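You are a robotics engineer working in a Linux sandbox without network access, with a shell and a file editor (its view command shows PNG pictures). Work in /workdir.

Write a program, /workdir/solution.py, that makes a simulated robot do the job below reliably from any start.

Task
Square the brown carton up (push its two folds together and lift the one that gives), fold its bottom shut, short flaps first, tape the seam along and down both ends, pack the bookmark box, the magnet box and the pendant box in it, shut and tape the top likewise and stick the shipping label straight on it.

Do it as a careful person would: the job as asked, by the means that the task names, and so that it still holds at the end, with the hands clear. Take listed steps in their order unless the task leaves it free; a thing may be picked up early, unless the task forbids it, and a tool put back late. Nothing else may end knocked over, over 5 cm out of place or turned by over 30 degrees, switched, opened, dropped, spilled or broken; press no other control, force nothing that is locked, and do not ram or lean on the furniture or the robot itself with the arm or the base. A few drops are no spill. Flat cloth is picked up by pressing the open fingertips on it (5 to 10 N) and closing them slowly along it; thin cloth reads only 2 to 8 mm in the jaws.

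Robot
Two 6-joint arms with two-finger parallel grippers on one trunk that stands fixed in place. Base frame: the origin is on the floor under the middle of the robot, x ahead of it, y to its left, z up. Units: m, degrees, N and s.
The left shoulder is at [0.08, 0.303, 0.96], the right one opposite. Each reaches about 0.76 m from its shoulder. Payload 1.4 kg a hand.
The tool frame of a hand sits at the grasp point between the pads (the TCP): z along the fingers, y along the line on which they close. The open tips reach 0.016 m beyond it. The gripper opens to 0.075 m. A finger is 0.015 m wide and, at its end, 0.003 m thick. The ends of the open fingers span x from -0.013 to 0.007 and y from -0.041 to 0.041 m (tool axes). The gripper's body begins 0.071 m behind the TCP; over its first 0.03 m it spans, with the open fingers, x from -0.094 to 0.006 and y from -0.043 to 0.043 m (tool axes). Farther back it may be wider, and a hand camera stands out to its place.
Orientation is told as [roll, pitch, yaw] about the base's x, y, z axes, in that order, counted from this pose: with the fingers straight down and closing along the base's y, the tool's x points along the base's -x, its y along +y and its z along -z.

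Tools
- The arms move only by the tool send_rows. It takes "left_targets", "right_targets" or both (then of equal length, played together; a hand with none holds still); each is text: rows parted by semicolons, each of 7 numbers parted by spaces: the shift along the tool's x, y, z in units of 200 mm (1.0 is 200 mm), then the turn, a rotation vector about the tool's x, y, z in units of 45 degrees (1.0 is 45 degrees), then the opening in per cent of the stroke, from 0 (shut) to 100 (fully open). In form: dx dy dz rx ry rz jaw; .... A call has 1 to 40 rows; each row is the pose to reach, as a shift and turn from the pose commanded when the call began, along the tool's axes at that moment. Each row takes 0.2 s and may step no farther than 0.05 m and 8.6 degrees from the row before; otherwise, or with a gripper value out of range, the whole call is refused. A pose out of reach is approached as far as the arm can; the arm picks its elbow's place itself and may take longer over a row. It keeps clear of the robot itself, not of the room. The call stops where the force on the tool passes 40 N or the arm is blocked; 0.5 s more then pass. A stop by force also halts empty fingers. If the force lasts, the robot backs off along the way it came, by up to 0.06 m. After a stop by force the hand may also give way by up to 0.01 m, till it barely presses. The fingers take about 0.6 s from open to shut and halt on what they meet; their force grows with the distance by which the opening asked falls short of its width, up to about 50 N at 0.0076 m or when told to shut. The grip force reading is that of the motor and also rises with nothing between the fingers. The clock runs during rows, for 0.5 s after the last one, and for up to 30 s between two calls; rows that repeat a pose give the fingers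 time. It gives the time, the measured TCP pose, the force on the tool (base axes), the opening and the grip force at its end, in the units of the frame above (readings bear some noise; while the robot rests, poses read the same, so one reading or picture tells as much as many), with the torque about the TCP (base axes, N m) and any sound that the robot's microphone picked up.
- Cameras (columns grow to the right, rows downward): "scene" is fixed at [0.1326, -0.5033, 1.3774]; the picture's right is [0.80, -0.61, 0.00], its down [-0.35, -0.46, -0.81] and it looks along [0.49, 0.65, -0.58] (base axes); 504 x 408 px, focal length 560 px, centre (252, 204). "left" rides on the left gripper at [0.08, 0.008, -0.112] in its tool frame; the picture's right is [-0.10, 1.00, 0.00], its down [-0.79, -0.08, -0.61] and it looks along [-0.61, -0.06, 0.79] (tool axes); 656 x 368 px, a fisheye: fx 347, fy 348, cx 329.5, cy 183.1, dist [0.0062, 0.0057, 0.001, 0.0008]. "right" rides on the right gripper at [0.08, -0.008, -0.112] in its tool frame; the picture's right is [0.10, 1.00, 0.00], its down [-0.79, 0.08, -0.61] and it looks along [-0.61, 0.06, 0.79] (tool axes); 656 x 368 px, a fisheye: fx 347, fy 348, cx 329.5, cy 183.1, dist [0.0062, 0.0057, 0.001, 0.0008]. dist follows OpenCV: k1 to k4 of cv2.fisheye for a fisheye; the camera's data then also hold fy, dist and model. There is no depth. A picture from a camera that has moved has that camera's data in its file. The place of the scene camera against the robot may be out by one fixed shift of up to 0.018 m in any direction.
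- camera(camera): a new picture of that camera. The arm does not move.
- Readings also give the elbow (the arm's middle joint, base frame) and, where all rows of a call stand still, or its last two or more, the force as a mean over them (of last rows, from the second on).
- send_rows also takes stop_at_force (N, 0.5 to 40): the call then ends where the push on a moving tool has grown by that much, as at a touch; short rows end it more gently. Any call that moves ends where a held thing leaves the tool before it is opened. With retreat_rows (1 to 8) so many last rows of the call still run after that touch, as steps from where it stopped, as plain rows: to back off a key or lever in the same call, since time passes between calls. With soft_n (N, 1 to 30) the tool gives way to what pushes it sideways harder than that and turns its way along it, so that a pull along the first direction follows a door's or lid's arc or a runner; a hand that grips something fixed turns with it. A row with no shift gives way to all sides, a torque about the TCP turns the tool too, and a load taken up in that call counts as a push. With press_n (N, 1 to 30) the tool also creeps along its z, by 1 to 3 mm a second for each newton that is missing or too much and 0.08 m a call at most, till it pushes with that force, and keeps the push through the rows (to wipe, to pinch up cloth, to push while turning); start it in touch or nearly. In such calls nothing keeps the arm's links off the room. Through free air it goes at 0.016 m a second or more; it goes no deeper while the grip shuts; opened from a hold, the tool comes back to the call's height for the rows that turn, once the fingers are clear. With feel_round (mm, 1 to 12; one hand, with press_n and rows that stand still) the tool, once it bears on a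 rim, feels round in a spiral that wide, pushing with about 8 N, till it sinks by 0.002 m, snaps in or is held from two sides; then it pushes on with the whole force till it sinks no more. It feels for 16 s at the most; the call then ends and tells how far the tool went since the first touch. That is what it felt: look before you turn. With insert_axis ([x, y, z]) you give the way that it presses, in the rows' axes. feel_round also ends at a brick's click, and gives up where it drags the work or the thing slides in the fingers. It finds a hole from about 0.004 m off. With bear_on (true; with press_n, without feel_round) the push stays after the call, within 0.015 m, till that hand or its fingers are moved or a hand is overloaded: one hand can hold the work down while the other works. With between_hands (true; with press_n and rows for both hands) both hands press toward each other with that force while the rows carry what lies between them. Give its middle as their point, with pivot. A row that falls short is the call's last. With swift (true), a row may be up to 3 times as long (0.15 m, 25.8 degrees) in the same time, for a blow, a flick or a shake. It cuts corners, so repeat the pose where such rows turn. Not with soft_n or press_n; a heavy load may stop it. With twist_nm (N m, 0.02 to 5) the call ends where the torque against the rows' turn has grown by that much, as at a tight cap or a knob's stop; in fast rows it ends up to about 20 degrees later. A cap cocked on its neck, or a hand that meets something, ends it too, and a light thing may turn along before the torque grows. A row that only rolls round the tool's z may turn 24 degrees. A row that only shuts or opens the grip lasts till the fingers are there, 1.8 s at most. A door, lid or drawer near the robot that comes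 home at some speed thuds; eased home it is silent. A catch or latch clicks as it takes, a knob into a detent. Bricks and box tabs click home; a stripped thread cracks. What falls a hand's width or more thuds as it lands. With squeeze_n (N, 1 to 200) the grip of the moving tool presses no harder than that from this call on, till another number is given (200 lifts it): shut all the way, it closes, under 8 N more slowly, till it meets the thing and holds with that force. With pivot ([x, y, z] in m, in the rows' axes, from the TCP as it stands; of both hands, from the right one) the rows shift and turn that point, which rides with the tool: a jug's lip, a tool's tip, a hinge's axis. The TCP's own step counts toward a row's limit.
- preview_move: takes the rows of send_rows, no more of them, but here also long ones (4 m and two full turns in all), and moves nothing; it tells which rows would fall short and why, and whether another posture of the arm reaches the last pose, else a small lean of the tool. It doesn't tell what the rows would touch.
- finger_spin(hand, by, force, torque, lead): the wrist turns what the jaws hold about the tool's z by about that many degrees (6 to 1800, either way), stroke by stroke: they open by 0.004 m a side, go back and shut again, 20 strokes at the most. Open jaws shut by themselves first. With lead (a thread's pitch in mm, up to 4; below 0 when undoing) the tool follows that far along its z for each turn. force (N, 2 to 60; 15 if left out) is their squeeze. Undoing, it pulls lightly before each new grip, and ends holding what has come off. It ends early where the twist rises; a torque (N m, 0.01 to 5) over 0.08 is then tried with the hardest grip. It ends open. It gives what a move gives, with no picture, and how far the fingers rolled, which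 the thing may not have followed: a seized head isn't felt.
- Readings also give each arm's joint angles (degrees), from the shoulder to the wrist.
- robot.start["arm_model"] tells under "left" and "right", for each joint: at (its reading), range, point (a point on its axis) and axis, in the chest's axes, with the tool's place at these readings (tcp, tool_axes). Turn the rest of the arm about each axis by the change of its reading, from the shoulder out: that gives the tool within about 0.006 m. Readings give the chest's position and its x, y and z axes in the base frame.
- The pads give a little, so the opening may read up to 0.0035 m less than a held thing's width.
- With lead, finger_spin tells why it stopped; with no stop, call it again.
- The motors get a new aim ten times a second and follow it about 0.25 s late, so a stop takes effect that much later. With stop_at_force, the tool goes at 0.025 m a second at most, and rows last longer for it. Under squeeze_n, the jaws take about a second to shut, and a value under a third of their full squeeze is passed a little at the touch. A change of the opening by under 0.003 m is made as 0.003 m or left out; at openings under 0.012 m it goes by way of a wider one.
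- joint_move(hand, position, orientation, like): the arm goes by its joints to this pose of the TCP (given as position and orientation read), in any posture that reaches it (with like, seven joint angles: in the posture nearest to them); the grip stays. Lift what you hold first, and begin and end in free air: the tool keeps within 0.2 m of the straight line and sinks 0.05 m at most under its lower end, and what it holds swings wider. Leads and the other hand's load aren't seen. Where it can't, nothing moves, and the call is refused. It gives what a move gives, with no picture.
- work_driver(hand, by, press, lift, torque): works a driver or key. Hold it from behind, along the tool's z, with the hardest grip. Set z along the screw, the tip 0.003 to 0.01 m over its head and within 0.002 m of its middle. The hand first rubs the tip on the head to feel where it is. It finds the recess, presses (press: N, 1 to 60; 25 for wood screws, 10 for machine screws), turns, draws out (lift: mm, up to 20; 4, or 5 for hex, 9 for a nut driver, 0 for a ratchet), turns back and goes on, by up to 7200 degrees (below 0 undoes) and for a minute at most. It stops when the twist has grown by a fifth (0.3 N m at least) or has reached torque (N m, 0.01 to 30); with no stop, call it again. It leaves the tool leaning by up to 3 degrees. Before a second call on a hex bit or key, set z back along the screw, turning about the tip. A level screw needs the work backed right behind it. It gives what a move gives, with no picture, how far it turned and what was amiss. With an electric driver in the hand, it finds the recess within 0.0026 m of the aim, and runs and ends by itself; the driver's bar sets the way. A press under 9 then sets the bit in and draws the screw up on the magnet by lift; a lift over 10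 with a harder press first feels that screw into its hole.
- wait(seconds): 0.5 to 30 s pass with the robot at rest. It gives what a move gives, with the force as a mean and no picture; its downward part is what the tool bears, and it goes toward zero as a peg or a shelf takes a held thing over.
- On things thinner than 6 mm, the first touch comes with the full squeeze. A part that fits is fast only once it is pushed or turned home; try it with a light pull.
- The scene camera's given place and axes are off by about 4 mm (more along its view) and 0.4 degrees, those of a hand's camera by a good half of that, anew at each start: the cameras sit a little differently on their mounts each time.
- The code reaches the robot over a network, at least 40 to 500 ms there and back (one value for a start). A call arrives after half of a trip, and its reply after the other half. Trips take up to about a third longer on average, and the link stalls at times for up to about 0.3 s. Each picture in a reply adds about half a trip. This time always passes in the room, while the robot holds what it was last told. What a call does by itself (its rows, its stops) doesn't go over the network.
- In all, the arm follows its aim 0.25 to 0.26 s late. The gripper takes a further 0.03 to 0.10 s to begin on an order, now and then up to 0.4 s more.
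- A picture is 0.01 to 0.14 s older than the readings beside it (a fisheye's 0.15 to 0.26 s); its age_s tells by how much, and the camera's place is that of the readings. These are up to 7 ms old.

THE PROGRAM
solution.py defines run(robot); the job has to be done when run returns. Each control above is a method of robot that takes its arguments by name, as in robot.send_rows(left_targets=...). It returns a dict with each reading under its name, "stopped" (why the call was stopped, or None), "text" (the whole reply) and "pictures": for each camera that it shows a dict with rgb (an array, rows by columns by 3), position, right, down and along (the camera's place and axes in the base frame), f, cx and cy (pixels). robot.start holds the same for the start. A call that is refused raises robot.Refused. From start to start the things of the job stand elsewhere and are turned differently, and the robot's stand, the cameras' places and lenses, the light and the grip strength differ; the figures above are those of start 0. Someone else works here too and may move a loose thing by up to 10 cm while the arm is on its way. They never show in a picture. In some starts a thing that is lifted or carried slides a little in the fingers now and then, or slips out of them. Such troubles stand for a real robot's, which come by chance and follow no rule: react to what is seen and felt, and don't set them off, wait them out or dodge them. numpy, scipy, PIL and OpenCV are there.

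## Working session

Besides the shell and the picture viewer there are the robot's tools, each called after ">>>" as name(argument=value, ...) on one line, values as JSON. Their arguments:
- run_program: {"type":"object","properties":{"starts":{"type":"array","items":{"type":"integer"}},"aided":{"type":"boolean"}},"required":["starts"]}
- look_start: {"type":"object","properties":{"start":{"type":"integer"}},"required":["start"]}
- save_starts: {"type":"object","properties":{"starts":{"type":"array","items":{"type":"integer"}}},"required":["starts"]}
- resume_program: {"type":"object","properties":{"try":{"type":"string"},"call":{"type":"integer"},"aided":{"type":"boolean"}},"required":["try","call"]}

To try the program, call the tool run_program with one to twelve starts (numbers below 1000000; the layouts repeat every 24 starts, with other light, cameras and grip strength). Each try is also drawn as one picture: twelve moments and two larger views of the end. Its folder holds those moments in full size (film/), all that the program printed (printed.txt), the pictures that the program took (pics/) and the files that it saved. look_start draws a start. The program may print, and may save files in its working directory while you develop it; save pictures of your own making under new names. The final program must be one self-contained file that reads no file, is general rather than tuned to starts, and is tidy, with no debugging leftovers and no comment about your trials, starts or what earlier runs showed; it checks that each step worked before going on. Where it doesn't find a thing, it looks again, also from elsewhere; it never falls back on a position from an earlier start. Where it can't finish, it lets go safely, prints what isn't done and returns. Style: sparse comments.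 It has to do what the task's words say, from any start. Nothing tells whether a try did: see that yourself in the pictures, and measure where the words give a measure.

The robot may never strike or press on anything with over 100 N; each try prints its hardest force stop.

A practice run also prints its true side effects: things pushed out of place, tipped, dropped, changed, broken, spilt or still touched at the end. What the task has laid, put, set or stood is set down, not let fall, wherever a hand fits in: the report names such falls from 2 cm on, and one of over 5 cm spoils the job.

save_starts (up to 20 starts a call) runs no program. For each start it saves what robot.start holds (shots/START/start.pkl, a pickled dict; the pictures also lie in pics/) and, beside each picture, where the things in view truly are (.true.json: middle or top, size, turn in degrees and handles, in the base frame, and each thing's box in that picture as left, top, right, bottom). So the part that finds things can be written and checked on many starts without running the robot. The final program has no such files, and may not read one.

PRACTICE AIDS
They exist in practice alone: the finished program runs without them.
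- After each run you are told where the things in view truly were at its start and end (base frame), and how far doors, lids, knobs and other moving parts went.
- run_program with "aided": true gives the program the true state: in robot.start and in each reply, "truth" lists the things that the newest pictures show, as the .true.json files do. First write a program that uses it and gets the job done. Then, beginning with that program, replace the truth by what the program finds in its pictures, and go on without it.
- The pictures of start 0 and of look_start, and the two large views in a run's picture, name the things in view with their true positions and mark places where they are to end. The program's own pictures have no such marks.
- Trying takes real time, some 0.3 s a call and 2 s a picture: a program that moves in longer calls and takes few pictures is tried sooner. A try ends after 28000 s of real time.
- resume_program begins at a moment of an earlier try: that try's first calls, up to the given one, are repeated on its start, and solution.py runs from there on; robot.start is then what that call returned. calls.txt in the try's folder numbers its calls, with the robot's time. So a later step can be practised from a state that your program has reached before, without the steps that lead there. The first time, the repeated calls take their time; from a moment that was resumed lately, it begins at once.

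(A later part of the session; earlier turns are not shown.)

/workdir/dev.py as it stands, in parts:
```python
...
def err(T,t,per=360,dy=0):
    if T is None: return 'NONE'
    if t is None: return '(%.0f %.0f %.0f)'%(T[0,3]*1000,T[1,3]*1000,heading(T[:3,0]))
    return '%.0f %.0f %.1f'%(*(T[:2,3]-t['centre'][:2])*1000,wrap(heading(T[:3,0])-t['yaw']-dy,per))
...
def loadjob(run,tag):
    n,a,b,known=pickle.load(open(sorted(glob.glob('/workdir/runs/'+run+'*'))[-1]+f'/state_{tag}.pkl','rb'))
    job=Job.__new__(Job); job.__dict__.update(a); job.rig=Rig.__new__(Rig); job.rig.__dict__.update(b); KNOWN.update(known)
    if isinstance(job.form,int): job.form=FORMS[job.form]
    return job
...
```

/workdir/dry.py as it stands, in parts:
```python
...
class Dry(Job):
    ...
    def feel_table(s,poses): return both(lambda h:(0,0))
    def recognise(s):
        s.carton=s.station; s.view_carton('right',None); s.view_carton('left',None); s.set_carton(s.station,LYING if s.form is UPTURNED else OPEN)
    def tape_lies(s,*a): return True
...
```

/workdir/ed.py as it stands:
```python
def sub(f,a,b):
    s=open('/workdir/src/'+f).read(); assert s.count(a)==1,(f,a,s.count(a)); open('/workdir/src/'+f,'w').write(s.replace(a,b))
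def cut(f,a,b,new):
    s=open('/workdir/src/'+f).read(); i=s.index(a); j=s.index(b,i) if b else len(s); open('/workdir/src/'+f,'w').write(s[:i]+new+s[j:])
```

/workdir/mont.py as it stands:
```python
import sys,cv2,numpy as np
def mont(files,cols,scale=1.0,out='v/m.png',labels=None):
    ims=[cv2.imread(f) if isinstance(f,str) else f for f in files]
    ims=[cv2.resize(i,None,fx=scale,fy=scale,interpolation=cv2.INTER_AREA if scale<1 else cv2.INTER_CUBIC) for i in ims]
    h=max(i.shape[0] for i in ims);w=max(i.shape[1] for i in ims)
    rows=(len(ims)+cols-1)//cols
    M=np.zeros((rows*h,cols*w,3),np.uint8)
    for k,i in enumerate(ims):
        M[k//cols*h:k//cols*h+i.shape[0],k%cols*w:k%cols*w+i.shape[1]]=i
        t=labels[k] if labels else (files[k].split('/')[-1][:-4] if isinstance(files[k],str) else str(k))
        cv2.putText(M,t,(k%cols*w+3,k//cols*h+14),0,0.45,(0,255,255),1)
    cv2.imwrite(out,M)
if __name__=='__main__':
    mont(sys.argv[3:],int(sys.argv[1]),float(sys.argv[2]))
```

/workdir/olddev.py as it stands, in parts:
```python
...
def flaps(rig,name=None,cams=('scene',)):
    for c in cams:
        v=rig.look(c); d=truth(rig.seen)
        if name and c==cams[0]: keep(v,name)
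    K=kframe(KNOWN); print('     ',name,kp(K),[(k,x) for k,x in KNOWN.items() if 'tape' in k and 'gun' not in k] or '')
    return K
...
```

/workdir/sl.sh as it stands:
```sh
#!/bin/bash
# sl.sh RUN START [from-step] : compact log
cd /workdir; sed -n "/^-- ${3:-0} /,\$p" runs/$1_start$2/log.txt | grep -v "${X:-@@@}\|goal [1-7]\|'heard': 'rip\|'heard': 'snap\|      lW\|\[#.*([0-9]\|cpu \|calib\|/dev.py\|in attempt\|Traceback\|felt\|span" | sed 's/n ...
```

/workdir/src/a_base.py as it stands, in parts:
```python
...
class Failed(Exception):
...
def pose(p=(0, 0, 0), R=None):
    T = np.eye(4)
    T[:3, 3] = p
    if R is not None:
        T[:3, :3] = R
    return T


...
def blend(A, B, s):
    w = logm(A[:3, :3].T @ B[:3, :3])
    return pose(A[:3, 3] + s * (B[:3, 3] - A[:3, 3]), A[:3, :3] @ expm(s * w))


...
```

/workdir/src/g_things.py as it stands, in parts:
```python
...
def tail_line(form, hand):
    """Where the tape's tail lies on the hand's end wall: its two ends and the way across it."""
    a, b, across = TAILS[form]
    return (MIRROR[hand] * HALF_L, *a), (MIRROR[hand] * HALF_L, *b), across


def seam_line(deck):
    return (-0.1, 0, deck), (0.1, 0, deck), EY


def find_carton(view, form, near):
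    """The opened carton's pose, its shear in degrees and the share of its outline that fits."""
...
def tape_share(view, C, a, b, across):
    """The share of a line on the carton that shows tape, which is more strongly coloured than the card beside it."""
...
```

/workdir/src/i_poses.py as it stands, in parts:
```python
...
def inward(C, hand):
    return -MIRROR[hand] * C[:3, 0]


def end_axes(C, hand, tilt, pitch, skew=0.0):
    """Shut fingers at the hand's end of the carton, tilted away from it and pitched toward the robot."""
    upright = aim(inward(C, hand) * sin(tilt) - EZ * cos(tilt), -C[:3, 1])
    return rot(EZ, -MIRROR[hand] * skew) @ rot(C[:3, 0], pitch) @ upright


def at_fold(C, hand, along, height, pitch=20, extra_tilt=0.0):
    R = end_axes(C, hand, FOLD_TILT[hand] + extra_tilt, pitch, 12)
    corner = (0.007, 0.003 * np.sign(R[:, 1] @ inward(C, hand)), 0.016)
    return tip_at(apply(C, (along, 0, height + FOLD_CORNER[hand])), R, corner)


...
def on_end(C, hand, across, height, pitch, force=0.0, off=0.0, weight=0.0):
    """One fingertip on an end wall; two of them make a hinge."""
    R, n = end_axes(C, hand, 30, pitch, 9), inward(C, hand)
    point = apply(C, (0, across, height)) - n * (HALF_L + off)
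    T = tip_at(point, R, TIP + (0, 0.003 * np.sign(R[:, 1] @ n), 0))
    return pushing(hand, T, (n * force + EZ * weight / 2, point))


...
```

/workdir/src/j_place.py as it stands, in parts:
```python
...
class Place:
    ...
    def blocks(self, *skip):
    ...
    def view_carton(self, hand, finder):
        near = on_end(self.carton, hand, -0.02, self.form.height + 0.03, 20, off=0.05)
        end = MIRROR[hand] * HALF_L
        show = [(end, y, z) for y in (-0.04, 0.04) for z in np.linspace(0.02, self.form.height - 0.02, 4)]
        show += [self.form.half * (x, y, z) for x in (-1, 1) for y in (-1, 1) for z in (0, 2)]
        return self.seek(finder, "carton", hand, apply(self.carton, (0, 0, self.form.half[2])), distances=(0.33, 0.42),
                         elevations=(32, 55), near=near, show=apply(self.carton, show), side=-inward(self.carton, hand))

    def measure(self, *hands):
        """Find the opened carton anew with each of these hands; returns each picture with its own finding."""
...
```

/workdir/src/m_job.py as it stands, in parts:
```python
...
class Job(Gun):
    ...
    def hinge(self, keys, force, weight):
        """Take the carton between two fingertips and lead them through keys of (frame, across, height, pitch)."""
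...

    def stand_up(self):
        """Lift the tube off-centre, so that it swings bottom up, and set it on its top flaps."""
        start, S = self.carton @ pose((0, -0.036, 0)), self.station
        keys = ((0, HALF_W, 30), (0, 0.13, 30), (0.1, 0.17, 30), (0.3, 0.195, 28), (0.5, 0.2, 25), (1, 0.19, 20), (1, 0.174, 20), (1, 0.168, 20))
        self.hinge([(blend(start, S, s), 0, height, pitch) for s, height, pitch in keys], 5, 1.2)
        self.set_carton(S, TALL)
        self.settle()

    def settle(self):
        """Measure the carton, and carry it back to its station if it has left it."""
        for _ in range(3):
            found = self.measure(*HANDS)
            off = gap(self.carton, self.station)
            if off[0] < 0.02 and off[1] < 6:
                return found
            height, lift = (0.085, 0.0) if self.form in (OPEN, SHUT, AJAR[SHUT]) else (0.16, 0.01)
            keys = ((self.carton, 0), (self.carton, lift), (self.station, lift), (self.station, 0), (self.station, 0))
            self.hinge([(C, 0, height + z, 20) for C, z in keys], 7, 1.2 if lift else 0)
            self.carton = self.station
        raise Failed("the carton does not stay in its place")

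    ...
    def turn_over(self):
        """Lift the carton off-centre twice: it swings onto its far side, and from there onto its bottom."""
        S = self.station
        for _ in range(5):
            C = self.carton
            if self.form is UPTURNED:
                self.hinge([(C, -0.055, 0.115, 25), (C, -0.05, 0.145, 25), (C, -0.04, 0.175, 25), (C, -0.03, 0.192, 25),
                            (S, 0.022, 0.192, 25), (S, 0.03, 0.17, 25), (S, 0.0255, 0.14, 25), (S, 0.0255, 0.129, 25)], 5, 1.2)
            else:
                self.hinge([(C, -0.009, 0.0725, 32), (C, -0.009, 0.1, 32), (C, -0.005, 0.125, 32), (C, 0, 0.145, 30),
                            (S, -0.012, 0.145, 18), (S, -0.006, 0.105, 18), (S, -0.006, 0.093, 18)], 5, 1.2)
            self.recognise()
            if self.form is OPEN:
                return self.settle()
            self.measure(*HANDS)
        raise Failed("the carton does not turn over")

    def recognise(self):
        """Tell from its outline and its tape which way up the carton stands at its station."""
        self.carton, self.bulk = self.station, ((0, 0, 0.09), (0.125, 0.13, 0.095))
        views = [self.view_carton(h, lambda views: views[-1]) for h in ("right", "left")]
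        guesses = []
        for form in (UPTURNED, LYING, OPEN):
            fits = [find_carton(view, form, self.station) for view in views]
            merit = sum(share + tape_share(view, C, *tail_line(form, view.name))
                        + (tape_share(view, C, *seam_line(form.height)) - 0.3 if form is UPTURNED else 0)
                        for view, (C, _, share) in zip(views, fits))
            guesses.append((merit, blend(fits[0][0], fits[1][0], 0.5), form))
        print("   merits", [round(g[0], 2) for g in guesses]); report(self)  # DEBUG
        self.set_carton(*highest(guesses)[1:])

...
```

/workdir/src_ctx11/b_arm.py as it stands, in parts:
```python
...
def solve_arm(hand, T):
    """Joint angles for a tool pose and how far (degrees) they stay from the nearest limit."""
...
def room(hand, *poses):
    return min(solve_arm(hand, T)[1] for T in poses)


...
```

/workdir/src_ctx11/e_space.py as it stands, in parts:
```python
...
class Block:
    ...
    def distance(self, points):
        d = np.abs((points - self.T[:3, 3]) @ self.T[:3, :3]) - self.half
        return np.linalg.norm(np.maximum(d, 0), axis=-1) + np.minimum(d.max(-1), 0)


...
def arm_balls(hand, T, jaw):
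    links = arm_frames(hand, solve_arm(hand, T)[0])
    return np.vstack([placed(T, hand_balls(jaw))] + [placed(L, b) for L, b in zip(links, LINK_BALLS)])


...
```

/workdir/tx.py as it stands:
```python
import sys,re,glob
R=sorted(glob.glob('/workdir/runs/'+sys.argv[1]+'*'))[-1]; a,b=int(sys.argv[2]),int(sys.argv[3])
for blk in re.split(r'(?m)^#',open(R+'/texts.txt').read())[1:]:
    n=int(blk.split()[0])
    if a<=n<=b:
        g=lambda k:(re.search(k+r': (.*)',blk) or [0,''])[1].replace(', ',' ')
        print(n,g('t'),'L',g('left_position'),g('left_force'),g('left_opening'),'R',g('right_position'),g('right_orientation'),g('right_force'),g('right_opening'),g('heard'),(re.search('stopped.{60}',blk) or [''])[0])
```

```bash
cd /workdir && cat > /tmp/e.py <<'E'
from ed import *
sub('i_poses.py','R, n = end_axes(C, hand, 30, pitch, 9), inward(C, hand)','R, n = end_axes(C, hand, 37, pitch, 3), inward(C, hand)')
cut('m_job.py','    def stand_up(self):','    def settle(self):','''    def stand_up(self):
        """Lift the tube off-centre, so that it swings bottom up, and set it on its top flaps."""
        keys = ((0, HALF_W, 30), (0, 0.13, 30), (0.1, 0.17, 30), (0.3, 0.195, 28), (0.5, 0.2, 25), (1, 0.19, 20), (1, 0.174, 20), (1, 0.168, 20))
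        for force in (5, 7, 6, 8):
            start = self.carton @ pose((0, -0.036, 0))
            self.hinge([(blend(start, self.station, s), 0, height, pitch) for s, height, pitch in keys], force, 1.2)
            self.recognise(TALL, TUBE)
            if self.form is TALL:
                return self.settle()
            self.measure(*HANDS)
        raise Failed("the carton does not stand up")

''')
sub('m_job.py','            self.recognise()\n','            self.recognise(UPTURNED, LYING, OPEN)\n')
cut('m_job.py','    def recognise(self):','        print("   merits"','''    def recognise(self, *forms):
        """Tell from its outline and its tape which way up the carton stands at its station."""
        half = np.max([form.half for form in forms], 0) + (0.012, 0.03, 0.005)
        self.carton, self.form, self.bulk = self.station, forms[0], ((0, 0, half[2]), half)
        views = [self.view_carton(h, lambda views: views[-1]) for h in ("right", "left")]
        guesses = []
        for form in forms:
            fits = [find_carton(view, form, self.station) for view in views]
            merit = sum(share + (tape_share(view, C, *tail_line(form, view.name)) if form in TAILS else 0)
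                        + (tape_share(view, C, *seam_line(form.height)) - 0.3 if form is UPTURNED else 0)
                        for view, (C, _, share) in zip(views, fits))
            guesses.append((merit, blend(fits[0][0], fits[1][0], 0.5), form))
''')
E
python3 /tmp/e.py; sed -i 's/    def recognise(s):/    def recognise(s,*f):/; s/s.set_carton(s.station,LYING if s.form is UPTURNED else OPEN)/s.set_carton(s.station,TALL if TALL in f else LYING if s.form is UPTURNED else OPEN)/' dry.py
```

```text
(no output)
```

>>> resume_program(try="065_start34", call=143, aided=true)

```text
start 34: the program ran to its end; ended at 301 s after 33 calls; force stops 0; side effects: order left is still touched; order right bottom is still touched; picture: runs/067_start34/film.png
truly, at the start (base frame, m): brown carton middle [0.495, -0.102, 0.742], turned -81.0 degrees; bookmark box middle [0.375, 0.253, 0.751], turned 161.0 degrees; brown carton inside top [0.451, -0.109, 0.818], turned -81.0 degrees; magnet box middle [0.38, 0.098, 0.755], turned -7.0 degrees; pendant box middle [0.673, -0.086, 0.757], turned -177.0 degrees; shipping label middle [0.54, 0.227, 0.815], turned -113.0 degrees; brown carton left bottom flap middle [0.405, -0.081, 0.748], turned to 0.0 degrees (shut 90.0, open 0.0); brown carton front bottom flap middle [0.407, -0.116, 0.742], turned to 0.0 degrees (shut 90.0, open 0.0); brown carton back bottom flap middle [0.432, -0.264, 0.751], turned to 0.0 degrees (shut 90.0, open 0.0); brown carton left wall middle [0.489, -0.067, 0.748], turned to 2.0 degrees (shut 90.0, open 0.0); brown carton right bottom flap middle [0.442, -0.298, 0.744], turned to -0.0 degrees (shut 90.0, open 0.0); brown carton back wall middle [0.52, -0.25, 0.751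], turned to 178.0 degrees (shut 90.0, open 0.0); label feeder middle [0.564, 0.217, 0.777], turned -113.0 degrees; brown carton left top flap middle [0.573, -0.053, 0.748], turned to 0.0 degrees (shut 90.0, open 0.0); brown carton front top flap middle [0.583, -0.087, 0.742], turned to 0.0 degrees (shut 90.0, open 0.0); brown carton back top flap middle [0.607, -0.235, 0.751], turned to 0.0 degrees (shut 90.0, open 0.0)
truly, at the end (base frame, m): brown carton middle [0.374, -0.142, 0.878], turned -80.0 degrees; bookmark box middle [0.375, 0.253, 0.751], turned 161.0 degrees; brown carton inside top [0.446, -0.131, 0.928], turned -80.0 degrees; magnet box middle [0.38, 0.098, 0.755], turned -7.0 degrees; pendant box middle [0.673, -0.086, 0.757], turned -177.0 degrees; shipping label middle [0.54, 0.227, 0.815], turned -113.0 degrees; brown carton right bottom flap middle [0.463, -0.252, 0.963], turned to 0.3 degrees (shut 90.0, open 0.0); brown carton left bottom flap middle [0.426, -0.032, 0.973], turned to 0.0 degrees (shut 90.0, open 0.0); brown carton left wall middle [0.432, -0.027, 0.888], turned to 83.6 degrees (shut 90.0, open 0.0); brown carton right wall middle [0.469, -0.247, 0.879], turned to 83.6 degrees (shut 90.0, open 0.0); brown carton left top flap middle [0.438, -0.022, 0.804], turned to 0.0 degrees (shut 90.0, open 0.0); brown carton front bottom flap middle [0.368, -0.146, 0.967], turned to 0.0 degrees (shut 90.0, open 0.0); brown carton back bottom flap middle [0.521, -0.137, 0.977], turned to 0.0 degrees (shut 90.0, open 0.0); brown carton right top flap middle [0.475, -0.243, 0.794], turned to -0.0 degrees (shut 90.0, open 0.0); brown carton back wall middle [0.527, -0.133, 0.889], turned to 96.4 degrees (shut 90.0, open 0.0); brown carton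 front top flap middle [0.38, -0.137, 0.79], turned to 0.3 degrees (shut 90.0, open 0.0)
truly, parts that move: brown carton left bottom flap turns from 90 (shut) to 0 (open) degrees: 0 at the start, 0 to 0 on the way, 0 at the end; brown carton front bottom flap turns from 90 (shut) to 0 (open) degrees: 0 at the start, 0 to 0 on the way, 0 at the end; brown carton back bottom flap turns from 90 (shut) to 0 (open) degrees: 0 at the start, 0 to 0 on the way, 0 at the end; brown carton left wall turns from 90 (shut) to 0 (open) degrees: 2 at the start, 2 to 92.6 on the way, 83.6 at the end; brown carton right bottom flap turns from 90 (shut) to 0 (open) degrees: -0 at the start, -0 to 0.3 on the way, 0.3 at the end; brown carton back wall turns from 90 (shut) to 0 (open) degrees: 178 at the start, 87.4 to 178 on the way, 96.4 at the end; brown carton left top flap turns from 90 (shut) to 0 (open) degrees: 0 at the start, 0 to 0 on the way, 0 at the end; brown carton front top flap turns from 90 (shut) to 0 (open) degrees: 0 at the start, 0 to 0.3 on the way, 0.3 at the end
```

```bash
cd /workdir && sed 's/  */ /g' runs/067_start34/log.txt | cut -c1-200; echo; X="box \|fit " W=190 T=400 ./sl.sh 065 29 1 | grep -v "^OUT\|^ !#" | head -30;  sed -n '/^-- 2 /,$p' runs/065_start29/log.txt | grep -v "box \|fit \|OUT" | sed 's/np.float64//g; s/  */ /g' | cut -c1-150 | awk '/^\[#/{printf "%s ", $0; next} {print}' | head -30
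```

```text
pre lW=93 z [0. 0. 1.] u [ 0.15 -0.99 0. ] h 79 l tip [-142. -24. -2.] F [-1.5 0.7 0.4] r tip [144. -25. -2.] F [ 0.3 -1. 0. ]
pinch lW=90 z [-0. 0. 1.] u [ 0.15 -0.99 0. ] h 79 l tip [-112. -24. 3.] F [-1.4 5. 1.1] r tip [111. -27. -2.] F [ 1.1 -4.7 -0.3]
0.09 lW=88 z [0.05 0.01 1. ] u [ 0.15 -0.99 0. ] h 85 l tip [-112. -24. 6.] F [ 1. 2.4 -1.8] r tip [112. -26. 2.] F [ 0.3 -3.6 -1.9]
0.105 lW=86 z [0.14 0.03 0.99] u [ 0.15 -0.99 0. ] h 95 l tip [-113. -23. 7.] F [-0.3 3. -1.2] r tip [112. -26. 4.] F [-1. -2.8 -1.8]
0.13 lW=86 z [0.28 0.03 0.96] u [ 0.16 -0.99 -0.02] h 112 l tip [-112. -25. 9.] F [-0.6 2.8 -2.9] r tip [112. -29. 12.] F [ 0.1 -3.1 -1. ]
0.15 lW=86 z [0.43 0.06 0.9 ] u [ 0.16 -0.99 -0.01] h 126 l tip [-112. -26. 13.] F [-1.2 3.3 -1.7] r tip [112. -31. 11.] F [ 1.2 -2.9 -1.2]
0.17 lW=86 z [0.61 0.09 0.79] u [ 0.16 -0.99 -0. ] h 139 l tip [-113. -29. 17.] F [-0.4 2.8 -1.7] r tip [112. -34. 11.] F [ 0.5 -4.2 -2.1]
0.195 lW=84 z [0.98 0.16 0.08] u [ 0.17 -0.99 -0.04] h 143 l tip [-112. -45. 23.] F [-1.2 3.9 -1.1] r tip [112. -55. 9.] F [ 0.4 -3.1 -1.5]

-- 1 making room 12:30:55
 flat (510 27 -124) lW=2 gun -5 4 2.0
== 1 done at call 102, 179 s
-- 2 squaring the carton up 12:33:50
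 travel off left None [ 0.039 10.288] [-0.035 -0.012 -0.014]
 travel off left out of reach [ 0.132 18.605] [ 0.007 -0.003 0.132]
 travel off left None [ 0.068 12.18 ] [-0.06 -0.015 -0.029]
 travel off left None [0.043 7.495] [-0.037 -0.005 -0.021]
 travel off left out of reach [ 0.272 47.467] [-0.093 -0.061 0.248]
 File "/workdir/src/m_job.py", line 170, in square
 File "/workdir/src/m_job.py", line 111, in raise_fold
 File "/workdir/src/j_place.py", line 93, in travel
dev.Failed: the left arm does not get through
[#350 633s] END | l p=[0.534 0.142 1.052] e=[-0. -1. -4.] F=[ 3.9 -0.3 0.9] o=0.0 | r p=[0.415 0.051 0.917] e=[ 0. -1. -2.] F=[-0.9 -0.5 -1.4] o=0.0
 flat -3 -3 -0.1 lW=4 gun -5 4 2.0
-- 2 squaring the carton up 12:33:50
 felt {'left': ((0.016828993542832626), (0.0058000000000000005)), 'right': ((0.0011201145348684882), (0.0010000000000000018))} {'left': 36, 'right': 2
[#116 198s] (2, 0) | l p=[0.58 0.138 0.774] e=[ 0. -0. 11.] F=[-7.7 1.3 15.1] o=0.0 | r p=[ 0.366 -0.188 0.765] e=[-0. 0. -1.] F=[-1. -1. 1.3] o=0.0  lW=2
[#118 200s] (2, 7) | l p=[0.577 0.134 0.776] e=[18. 11. 9.] F=[-1.8 9.2 17.3] o=0.0 | r p=[ 0.386 -0.171 0.779] e=[-1. -1. -2.] F=[ 0.7 -0.9 0.1] o=0.  lW=2
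[#120 202s] (8, (8.0)) | l p=[0.577 0.134 0.776] e=[20. 13. 9.] F=[-1.6 7.7 17.2] o=0.0 | r p=[ 0.39 -0.166 0.798] e=[ 1. 0. -1.] F=[-1.3 0.3 -0.9] o=  lW=2
[#122 204s] (8, (12.5)) | l p=[0.546 0.113 0.77 ] e=[ 2. 2. -0.] F=[-0.1 0.6 1.5] o=0.0 | r p=[ 0.4 -0.156 0.808] e=[ 0. -1. -2.] F=[0.6 0. 0.1] o=0.0  lW=2
[#124 206s] (8, (17.0)) | l p=[0.533 0.103 0.774] e=[ 1. 1. -0.] F=[ 0.6 -0.6 -1. ] o=0.0 | r p=[ 0.409 -0.146 0.82 ] e=[-1. -2. -3.] F=[ 1. 0.2 -0.9]  lW=2
[#126 208s] (8, (21.5)) | l p=[0.521 0.095 0.778] e=[ 1. 1. -1.] F=[-1.2 0. -0.2] o=0.0 | r p=[ 0.418 -0.136 0.833] e=[-1. -1. -3.] F=[ 0. -0.1 -0.7]   lW=2
[#128 210s] (8, (26.0)) | l p=[0.51 0.088 0.784] e=[ 1. 2. -1.] F=[ 0.8 0.8 -0.2] o=0.0 | r p=[ 0.426 -0.126 0.847] e=[-1. -2. -3.] F=[ 0.6 -0.5 -0.5]  lW=2
[#130 212s] (35, 7) | l p=[0.559 0.123 0.766] e=[-2. -0. -1.] F=[ 1.6 -0.8 0.1] o=0.0 | r p=[ 0.397 -0.149 0.858] e=[-0. -0. -2.] F=[ 0.6 0.3 -0.9] o=  lW=2
[#132 216s] (86, 3) | l p=[0.568 0.13 0.763] e=[-4. -2. -1.] F=[-1.6 -0.5 -0.5] o=0.0 | r p=[ 0.448 -0.065 0.912] e=[ 1. 1. -1.] F=[-1.4 -1.6 -2.5] o=  lW=2
[#134 217s] (86, 1.5) | l p=[0.564 0.13 0.777] e=[-13. -6. 2.] F=[-6.4 -3.6 1.4] o=0.0 | r p=[ 0.446 -0.068 0.911] e=[ 1. 0. -1.] F=[ 0. -0.5 -0.6] o=  lW=2
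[#136 222s] (86, 2.5) | l p=[0.472 0.003 0.775] e=[-1. 0. -3.] F=[ 1.3 0.3 -2. ] o=0.0 | r p=[ 0.443 -0.237 0.91 ] e=[ 0. -0. -0.] F=[-1.4 -0.2 0.4] o  lW=2
 felt {'left': ((0.017778178904491515), (0.0058000000000000005)), 'right': ((0.0007570519865049974), (-0.00019999999999999792))} {'left': 36, 'right':
[#176 300s] (2, 0) | l p=[0.582 0.155 0.775] e=[-3. -2. 11.] F=[-8.8 1.5 15.3] o=0.0 | r p=[ 0.378 -0.174 0.767] e=[-2. -0. -1.] F=[-1.5 -0.4 0. ] o=0  lW=2
[#178 302s] (2, 7) | l p=[0.579 0.151 0.776] e=[14. 10. 10.] F=[-3. 6.8 16.3] o=0.0 | r p=[ 0.399 -0.156 0.781] e=[-0. -1. -2.] F=[ 0.2 -0.9 0.9] o=0.  lW=2
[#180 304s] (8, (8.0)) | l p=[0.579 0.15 0.777] e=[16. 11. 9.] F=[-2. 8.8 18.6] o=0.0 | r p=[ 0.402 -0.152 0.799] e=[ 1. -1. -1.] F=[-0.2 -0.1 -1.4] o  lW=2
[#182 306s] (8, (12.5)) | l p=[0.577 0.146 0.779] e=[26. 16. 9.] F=[-1.4 9.8 16.6] o=0.0 | r p=[ 0.412 -0.141 0.81 ] e=[-0. -1. -3.] F=[ 0.3 0.1 -0.3]  lW=2
[#184 308s] (8, (17.0)) | l p=[0.539 0.122 0.772] e=[ 0. 2. -2.] F=[ 1.9 -0.3 -0.3] o=0.0 | r p=[ 0.421 -0.13 0.822] e=[-1. -1. -3.] F=[ 1.2 0.1 -0.7]  lW=2
[#186 310s] (8, (21.5)) | l p=[0.525 0.113 0.776] e=[-1. 2. -3.] F=[ 0.4 0.7 -0.2] o=0.0 | r p=[ 0.43 -0.12 0.836] e=[-1. -2. -2.] F=[ 0.8 -0.2 -0.9]   lW=2
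[#188 312s] (8, (26.0)) | l p=[0.516 0.105 0.785] e=[1. 2. 0.] F=[-0.6 1.4 -0.1] o=0.0 | r p=[ 0.439 -0.108 0.85 ] e=[ 0. -0. -2.] F=[ 0.2 -0.3 1. ] o  lW=2
[#190 315s] (35, 7) | l p=[0.564 0.141 0.766] e=[-2. -0. -1.] F=[-0.5 -0.4 -0.5] o=0.0 | r p=[ 0.409 -0.134 0.859] e=[-0. -0. -2.] F=[ 0.3 -0.1 -1.3]   lW=2
[#192 318s] (86, 3) | l p=[0.567 0.146 0.766] e=[-11. -5. 1.] F=[-6.6 -1.5 1.7] o=0.0 | r p=[ 0.457 -0.05 0.913] e=[-1. 0. -1.] F=[-1.7 -1. -0.8] o=0.  lW=2
[#194 320s] (86, 1.5) | l p=[0.568 0.151 0.777] e=[-14. -4. 1.] F=[-3.5 -1.8 3.1] o=0.0 | r p=[ 0.456 -0.052 0.913] e=[ 0. 1. -0.] F=[0.1 0.4 0.1] o=0  lW=2
[#196 325s] (86, 2.5) | l p=[0.471 0.004 0.776] e=[-2. 2. -2.] F=[ 1.5 -1.4 -1.2] o=0.0 | r p=[ 0.445 -0.237 0.911] e=[ 1. -0. -1.] F=[-0.7 -0.4 0.4]   lW=2
 felt {'left': ((0.032043660948884445), (0.0058000000000000005)), 'right': ((0.0008589122370810109), (-0.00019999999999999792))} {'left': 36, 'right':
[#236 404s] (2, 0) | l p=[0.6 0.157 0.789] e=[ 4. -12. 26.] F=[-6.4 1.6 20.9] o=0.0 | r p=[ 0.385 -0.159 0.763] e=[-1. -0. -1.] F=[-0.2 -0.2 0.8] o=0.  lW=2
[#238 406s] (2, 7) | l p=[0.596 0.147 0.788] e=[19. -5. 21.] F=[ 0. 0.6 14.4] o=0.0 | r p=[ 0.405 -0.141 0.779] e=[-1. -2. -2.] F=[ 1.2 0.3 -0.7] o=0.  lW=2
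[#240 408s] (8, (8.0)) | l p=[0.595 0.147 0.788] e=[22. -3. 21.] F=[ 3.2 1.8 14.7] o=0.0 | r p=[ 0.409 -0.137 0.797] e=[ 0. -1. -2.] F=[ 1.1 -0.9 -1.3  lW=2
[#242 410s] (8, (11.5)) | l p=[0.585 0.14 0.785] e=[21. -3. 15.] F=[ 0.7 -0.6 11.1] o=0.0 | r p=[ 0.417 -0.129 0.806] e=[-1. -2. -2.] F=[ 1.8 1.2 -2.1  lW=2
```

```bash
cd /workdir && cat > t55.py <<'E'
from dev import *
j=loadjob('065_start29','1'); C=j.carton; fixed=j.blocks("carton", "gun", *BOXES)
print(err(C,None),err(j.label,None),[err(T,None) for T in j.boxes.values()],j.wall,j.back)
for p in (12,20,28,36,44):
    T=at_fold(C,'left',FOLD_A-0.011,0.008,p); b=arm_balls('left',T,0)
    d=np.array([B.distance(b[:,:3])-b[:,3] for B in j.blocks('carton')]+[b[:,2]-TABLE-b[:,3]])
    k=np.unravel_index(d.argmin(),d.shape); print(p,solve_arm('left',T)[0].round(),round(room('left',T)),k,(d.min(1)*1000).round(),b[k[1]])
E
python3 t55.py; ls runs/065_start29/pics | grep png | sort -n | sed -n '30,44p' | tr '\n' ' '; python3 tx.py 065_start29 103 116 | cut -c1-200
```

```text
(510 27 -124) (639 244 3) ['(331 266 115)', '(666 120 35)', '(310 -325 105)'] 0.4472457481498384 0.4645038276011718
12 [  9.  86.  16.  73.  58. -14.] -30 (np.int64(10), np.int64(38)) [ 16. 161. 110.  70. 138.  13. 464. 511. 393. 360.  -8.  21.] [0.623 0.197 0.816 0.009]
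20 [  9.  86.  16.  66.  56. -15.] -14 (np.int64(10), np.int64(38)) [ 16. 161. 110.  84. 122.  17. 463. 516. 395. 367.  -6.  21.] [0.614 0.2   0.818 0.009]
28 [  8.  68.  53.  39.  54. -15.] 25 (np.int64(10), np.int64(38)) [ 31. 161. 109.  99. 108.  21. 463. 518. 396. 374.  -5.  21.] [0.606 0.204 0.819 0.009]
36 [  7.  61.  70.  21.  52. -15.] 42 (np.int64(10), np.int64(38)) [ 36. 161. 108. 113.  96.  26. 462. 519. 397. 376.   1.  20.] [0.597 0.207 0.818 0.009]
44 [  7.  56.  83.   4.  50. -14.] 48 (np.int64(10), np.int64(39)) [ 40. 161. 107. 128.  89.  32. 461. 521. 398. 379.   7.  19.] [0.603 0.205 0.83  0.009]
118_left.png 122_right.png 123_scene.png 126_scene.png 139_scene.png 141_scene.png 143_scene.png 145_scene.png 147_scene.png 149_scene.png 151_scene.png 153_scene.png 155_scene.png 157_scene.png 159_scene.png 103 182.8 L [0.5828 0.137 0.8131] [-3.8 1.1 0.7] 0.0 R [0.3465 -0.0167 0.9207] [22.9 -2.5 -44.9] [0.0 0.9 0.2] 0.0  
104 184.6 L [0.5832 0.1369 0.8134] [-3.1 0.8 -0.1] 0.0 R [0.3587 -0.2071 0.8065] [24.0 -18.4 -48.3] [1.2 0.4 -0.9] 0.0  
106 186.5 L [0.5831 0.1373 0.7806] [-2.9 1.1 7.4] 0.0 R [0.3573 -0.2088 0.7664] [24.0 -18.5 -48.3] [-0.5 1.3 1.0] 0.0  
107 187.7 L [0.5829 0.1361 0.7802] [-8.5 0.8 13.9] 0.0 R [0.3567 -0.2092 0.7628] [23.9 -18.5 -48.3] [-1.0 -0.3 0.8] 0.0  
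108 188.7 L [0.5829 0.1358 0.7802] [-7.4 2.1 14.9] 0.0 R [0.357 -0.2087 0.7617] [24.0 -18.5 -48.3] [0.2 1.1 0.5] 0.0  
109 189.7 L [0.5829 0.1359 0.7799] [-6.8 3.0 17.9] 0.0 R [0.3567 -0.2089 0.7601] [24.0 -18.5 -48.3] [-0.1 0.8 1.5] 0.0  
110 190.7 L [0.583 0.1359 0.7799] [-7.0 1.7 17.2] 0.0 R [0.3565 -0.2094 0.7584] [23.8 -18.4 -48.3] [-0.4 0.9 0.1] 0.0  
111 191.7 L [0.583 0.1358 0.7799] [-6.3 1.0 17.0] 0.0 R [0.357 -0.209 0.7575] [24.0 -18.5 -48.3] [-0.2 -0.1 0.5] 0.0  
112 192.7 L [0.583 0.1358 0.7799] [-6.1 1.9 17.2] 0.0 R [0.3569 -0.209 0.7557] [24.0 -18.5 -48.3] [-0.6 -0.1 1.3] 0.0  
113 193.6 L [0.5831 0.1358 0.7799] [-5.9 1.9 15.8] 0.0 R [0.3568 -0.2088 0.7553] [24.0 -18.5 -48.2] [-3.9 -2.5 8.1] 0.0  
114 194.8 L [0.5832 0.1359 0.7803] [-8.6 1.9 15.8] 0.0 R [0.3586 -0.2075 0.7605] [24.1 -18.6 -48.1] [0.0 -0.4 -1.6] 0.0  
115 195.8 L [0.5832 0.1359 0.7803] [-7.6 2.4 14.8] 0.0 R [0.359 -0.2053 0.7618] [24.2 -18.6 -47.9] [0.2 -0.2 -1.2] 0.0  
116 197.6 L [0.5832 0.1359 0.7804] [-7.7 1.3 15.1] 0.0 R [0.3728 -0.1856 0.7625] [24.2 -18.7 -47.8] [-1.0 -1.0 1.3] 0.0  
```

```bash
cd /workdir && grep -h "box pendant" runs/06[45]_start*/log.txt | awk '{print $4}' | sort -n | awk '{a[NR]=$1} END{print a[1],a[2],a[3],a[5],a[10],a[int(NR/2)],a[NR],NR}'; grep "box pendant" runs/065_start26/log.txt; sed -n '/^-- 8 /,$p' runs/065_start26/log.txt | sed 's/np.float64//g; s/  */ /g' | cut -c1-160 | head -16; P=runs/065_start26/pics; F=($(ls $P | grep "left.png" | sort -n | tail -3)); echo ${F[@]}; python3 mont.py 3 0.8 $P/${F[0]} $P/${F[1]} $P/${F[2]}
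```

```text
0.22 0.23 0.23 0.24 0.35 0.45 0.62 54
      box pendant 3 0.55 [31.5  1.5 19. ] 0.83
      box pendant 1 0.24 [-31.5  -1.5 -67. ] 0.96
      box pendant 1 0.23 [ 94.5 -30.   62. ] 0.62
-- 8 packing the magnet box 12:51:38
 fit right [-3.5 3.5 -0.7 0. -5.7] 0.76
 box magnet 1 0.50 [ 7.5 -1.5 1. ] 0.97
 box magnet 1 0.46 [1.5 0. 0. ] 0.99
[#375 711s] seat | r p=[ 0.408 -0.142 0.798] e=[0. 1. 1.] F=[ 0.6 0.5 -0.2] o=51.3
 inside magnet 0.51
 carton true-in-frame [-15. 5. 52.] yaw 2.5 z-axis [-1. -0.04 0. ] kb=90 fb=90 lb=90 lW=88 rb=90 | p -3 -19 -3.3 | gun -23 -16 -2.0
 cpu 4
== 8 done at call 382, 720 s
-- 9 packing the pendant box 12:53:31
 fit right [-2.3 0.5 2.3 -0. -8. ] 0.84
 box pendant 1 0.24 [-31.5 -1.5 -67. ] 0.96
 !#391 {'stopped in row 6 (left hand)': "the force on the tool changed by as much as was asked; the commanded pose now lies on the row's line, as far along as t
 box pendant 1 0.23 [ 94.5 -30. 62. ] 0.62
Traceback (most recent call last):
 File "/workdir/dev.py", line 94, in devrun
389_left.png 422_left.png 431_left.png
```

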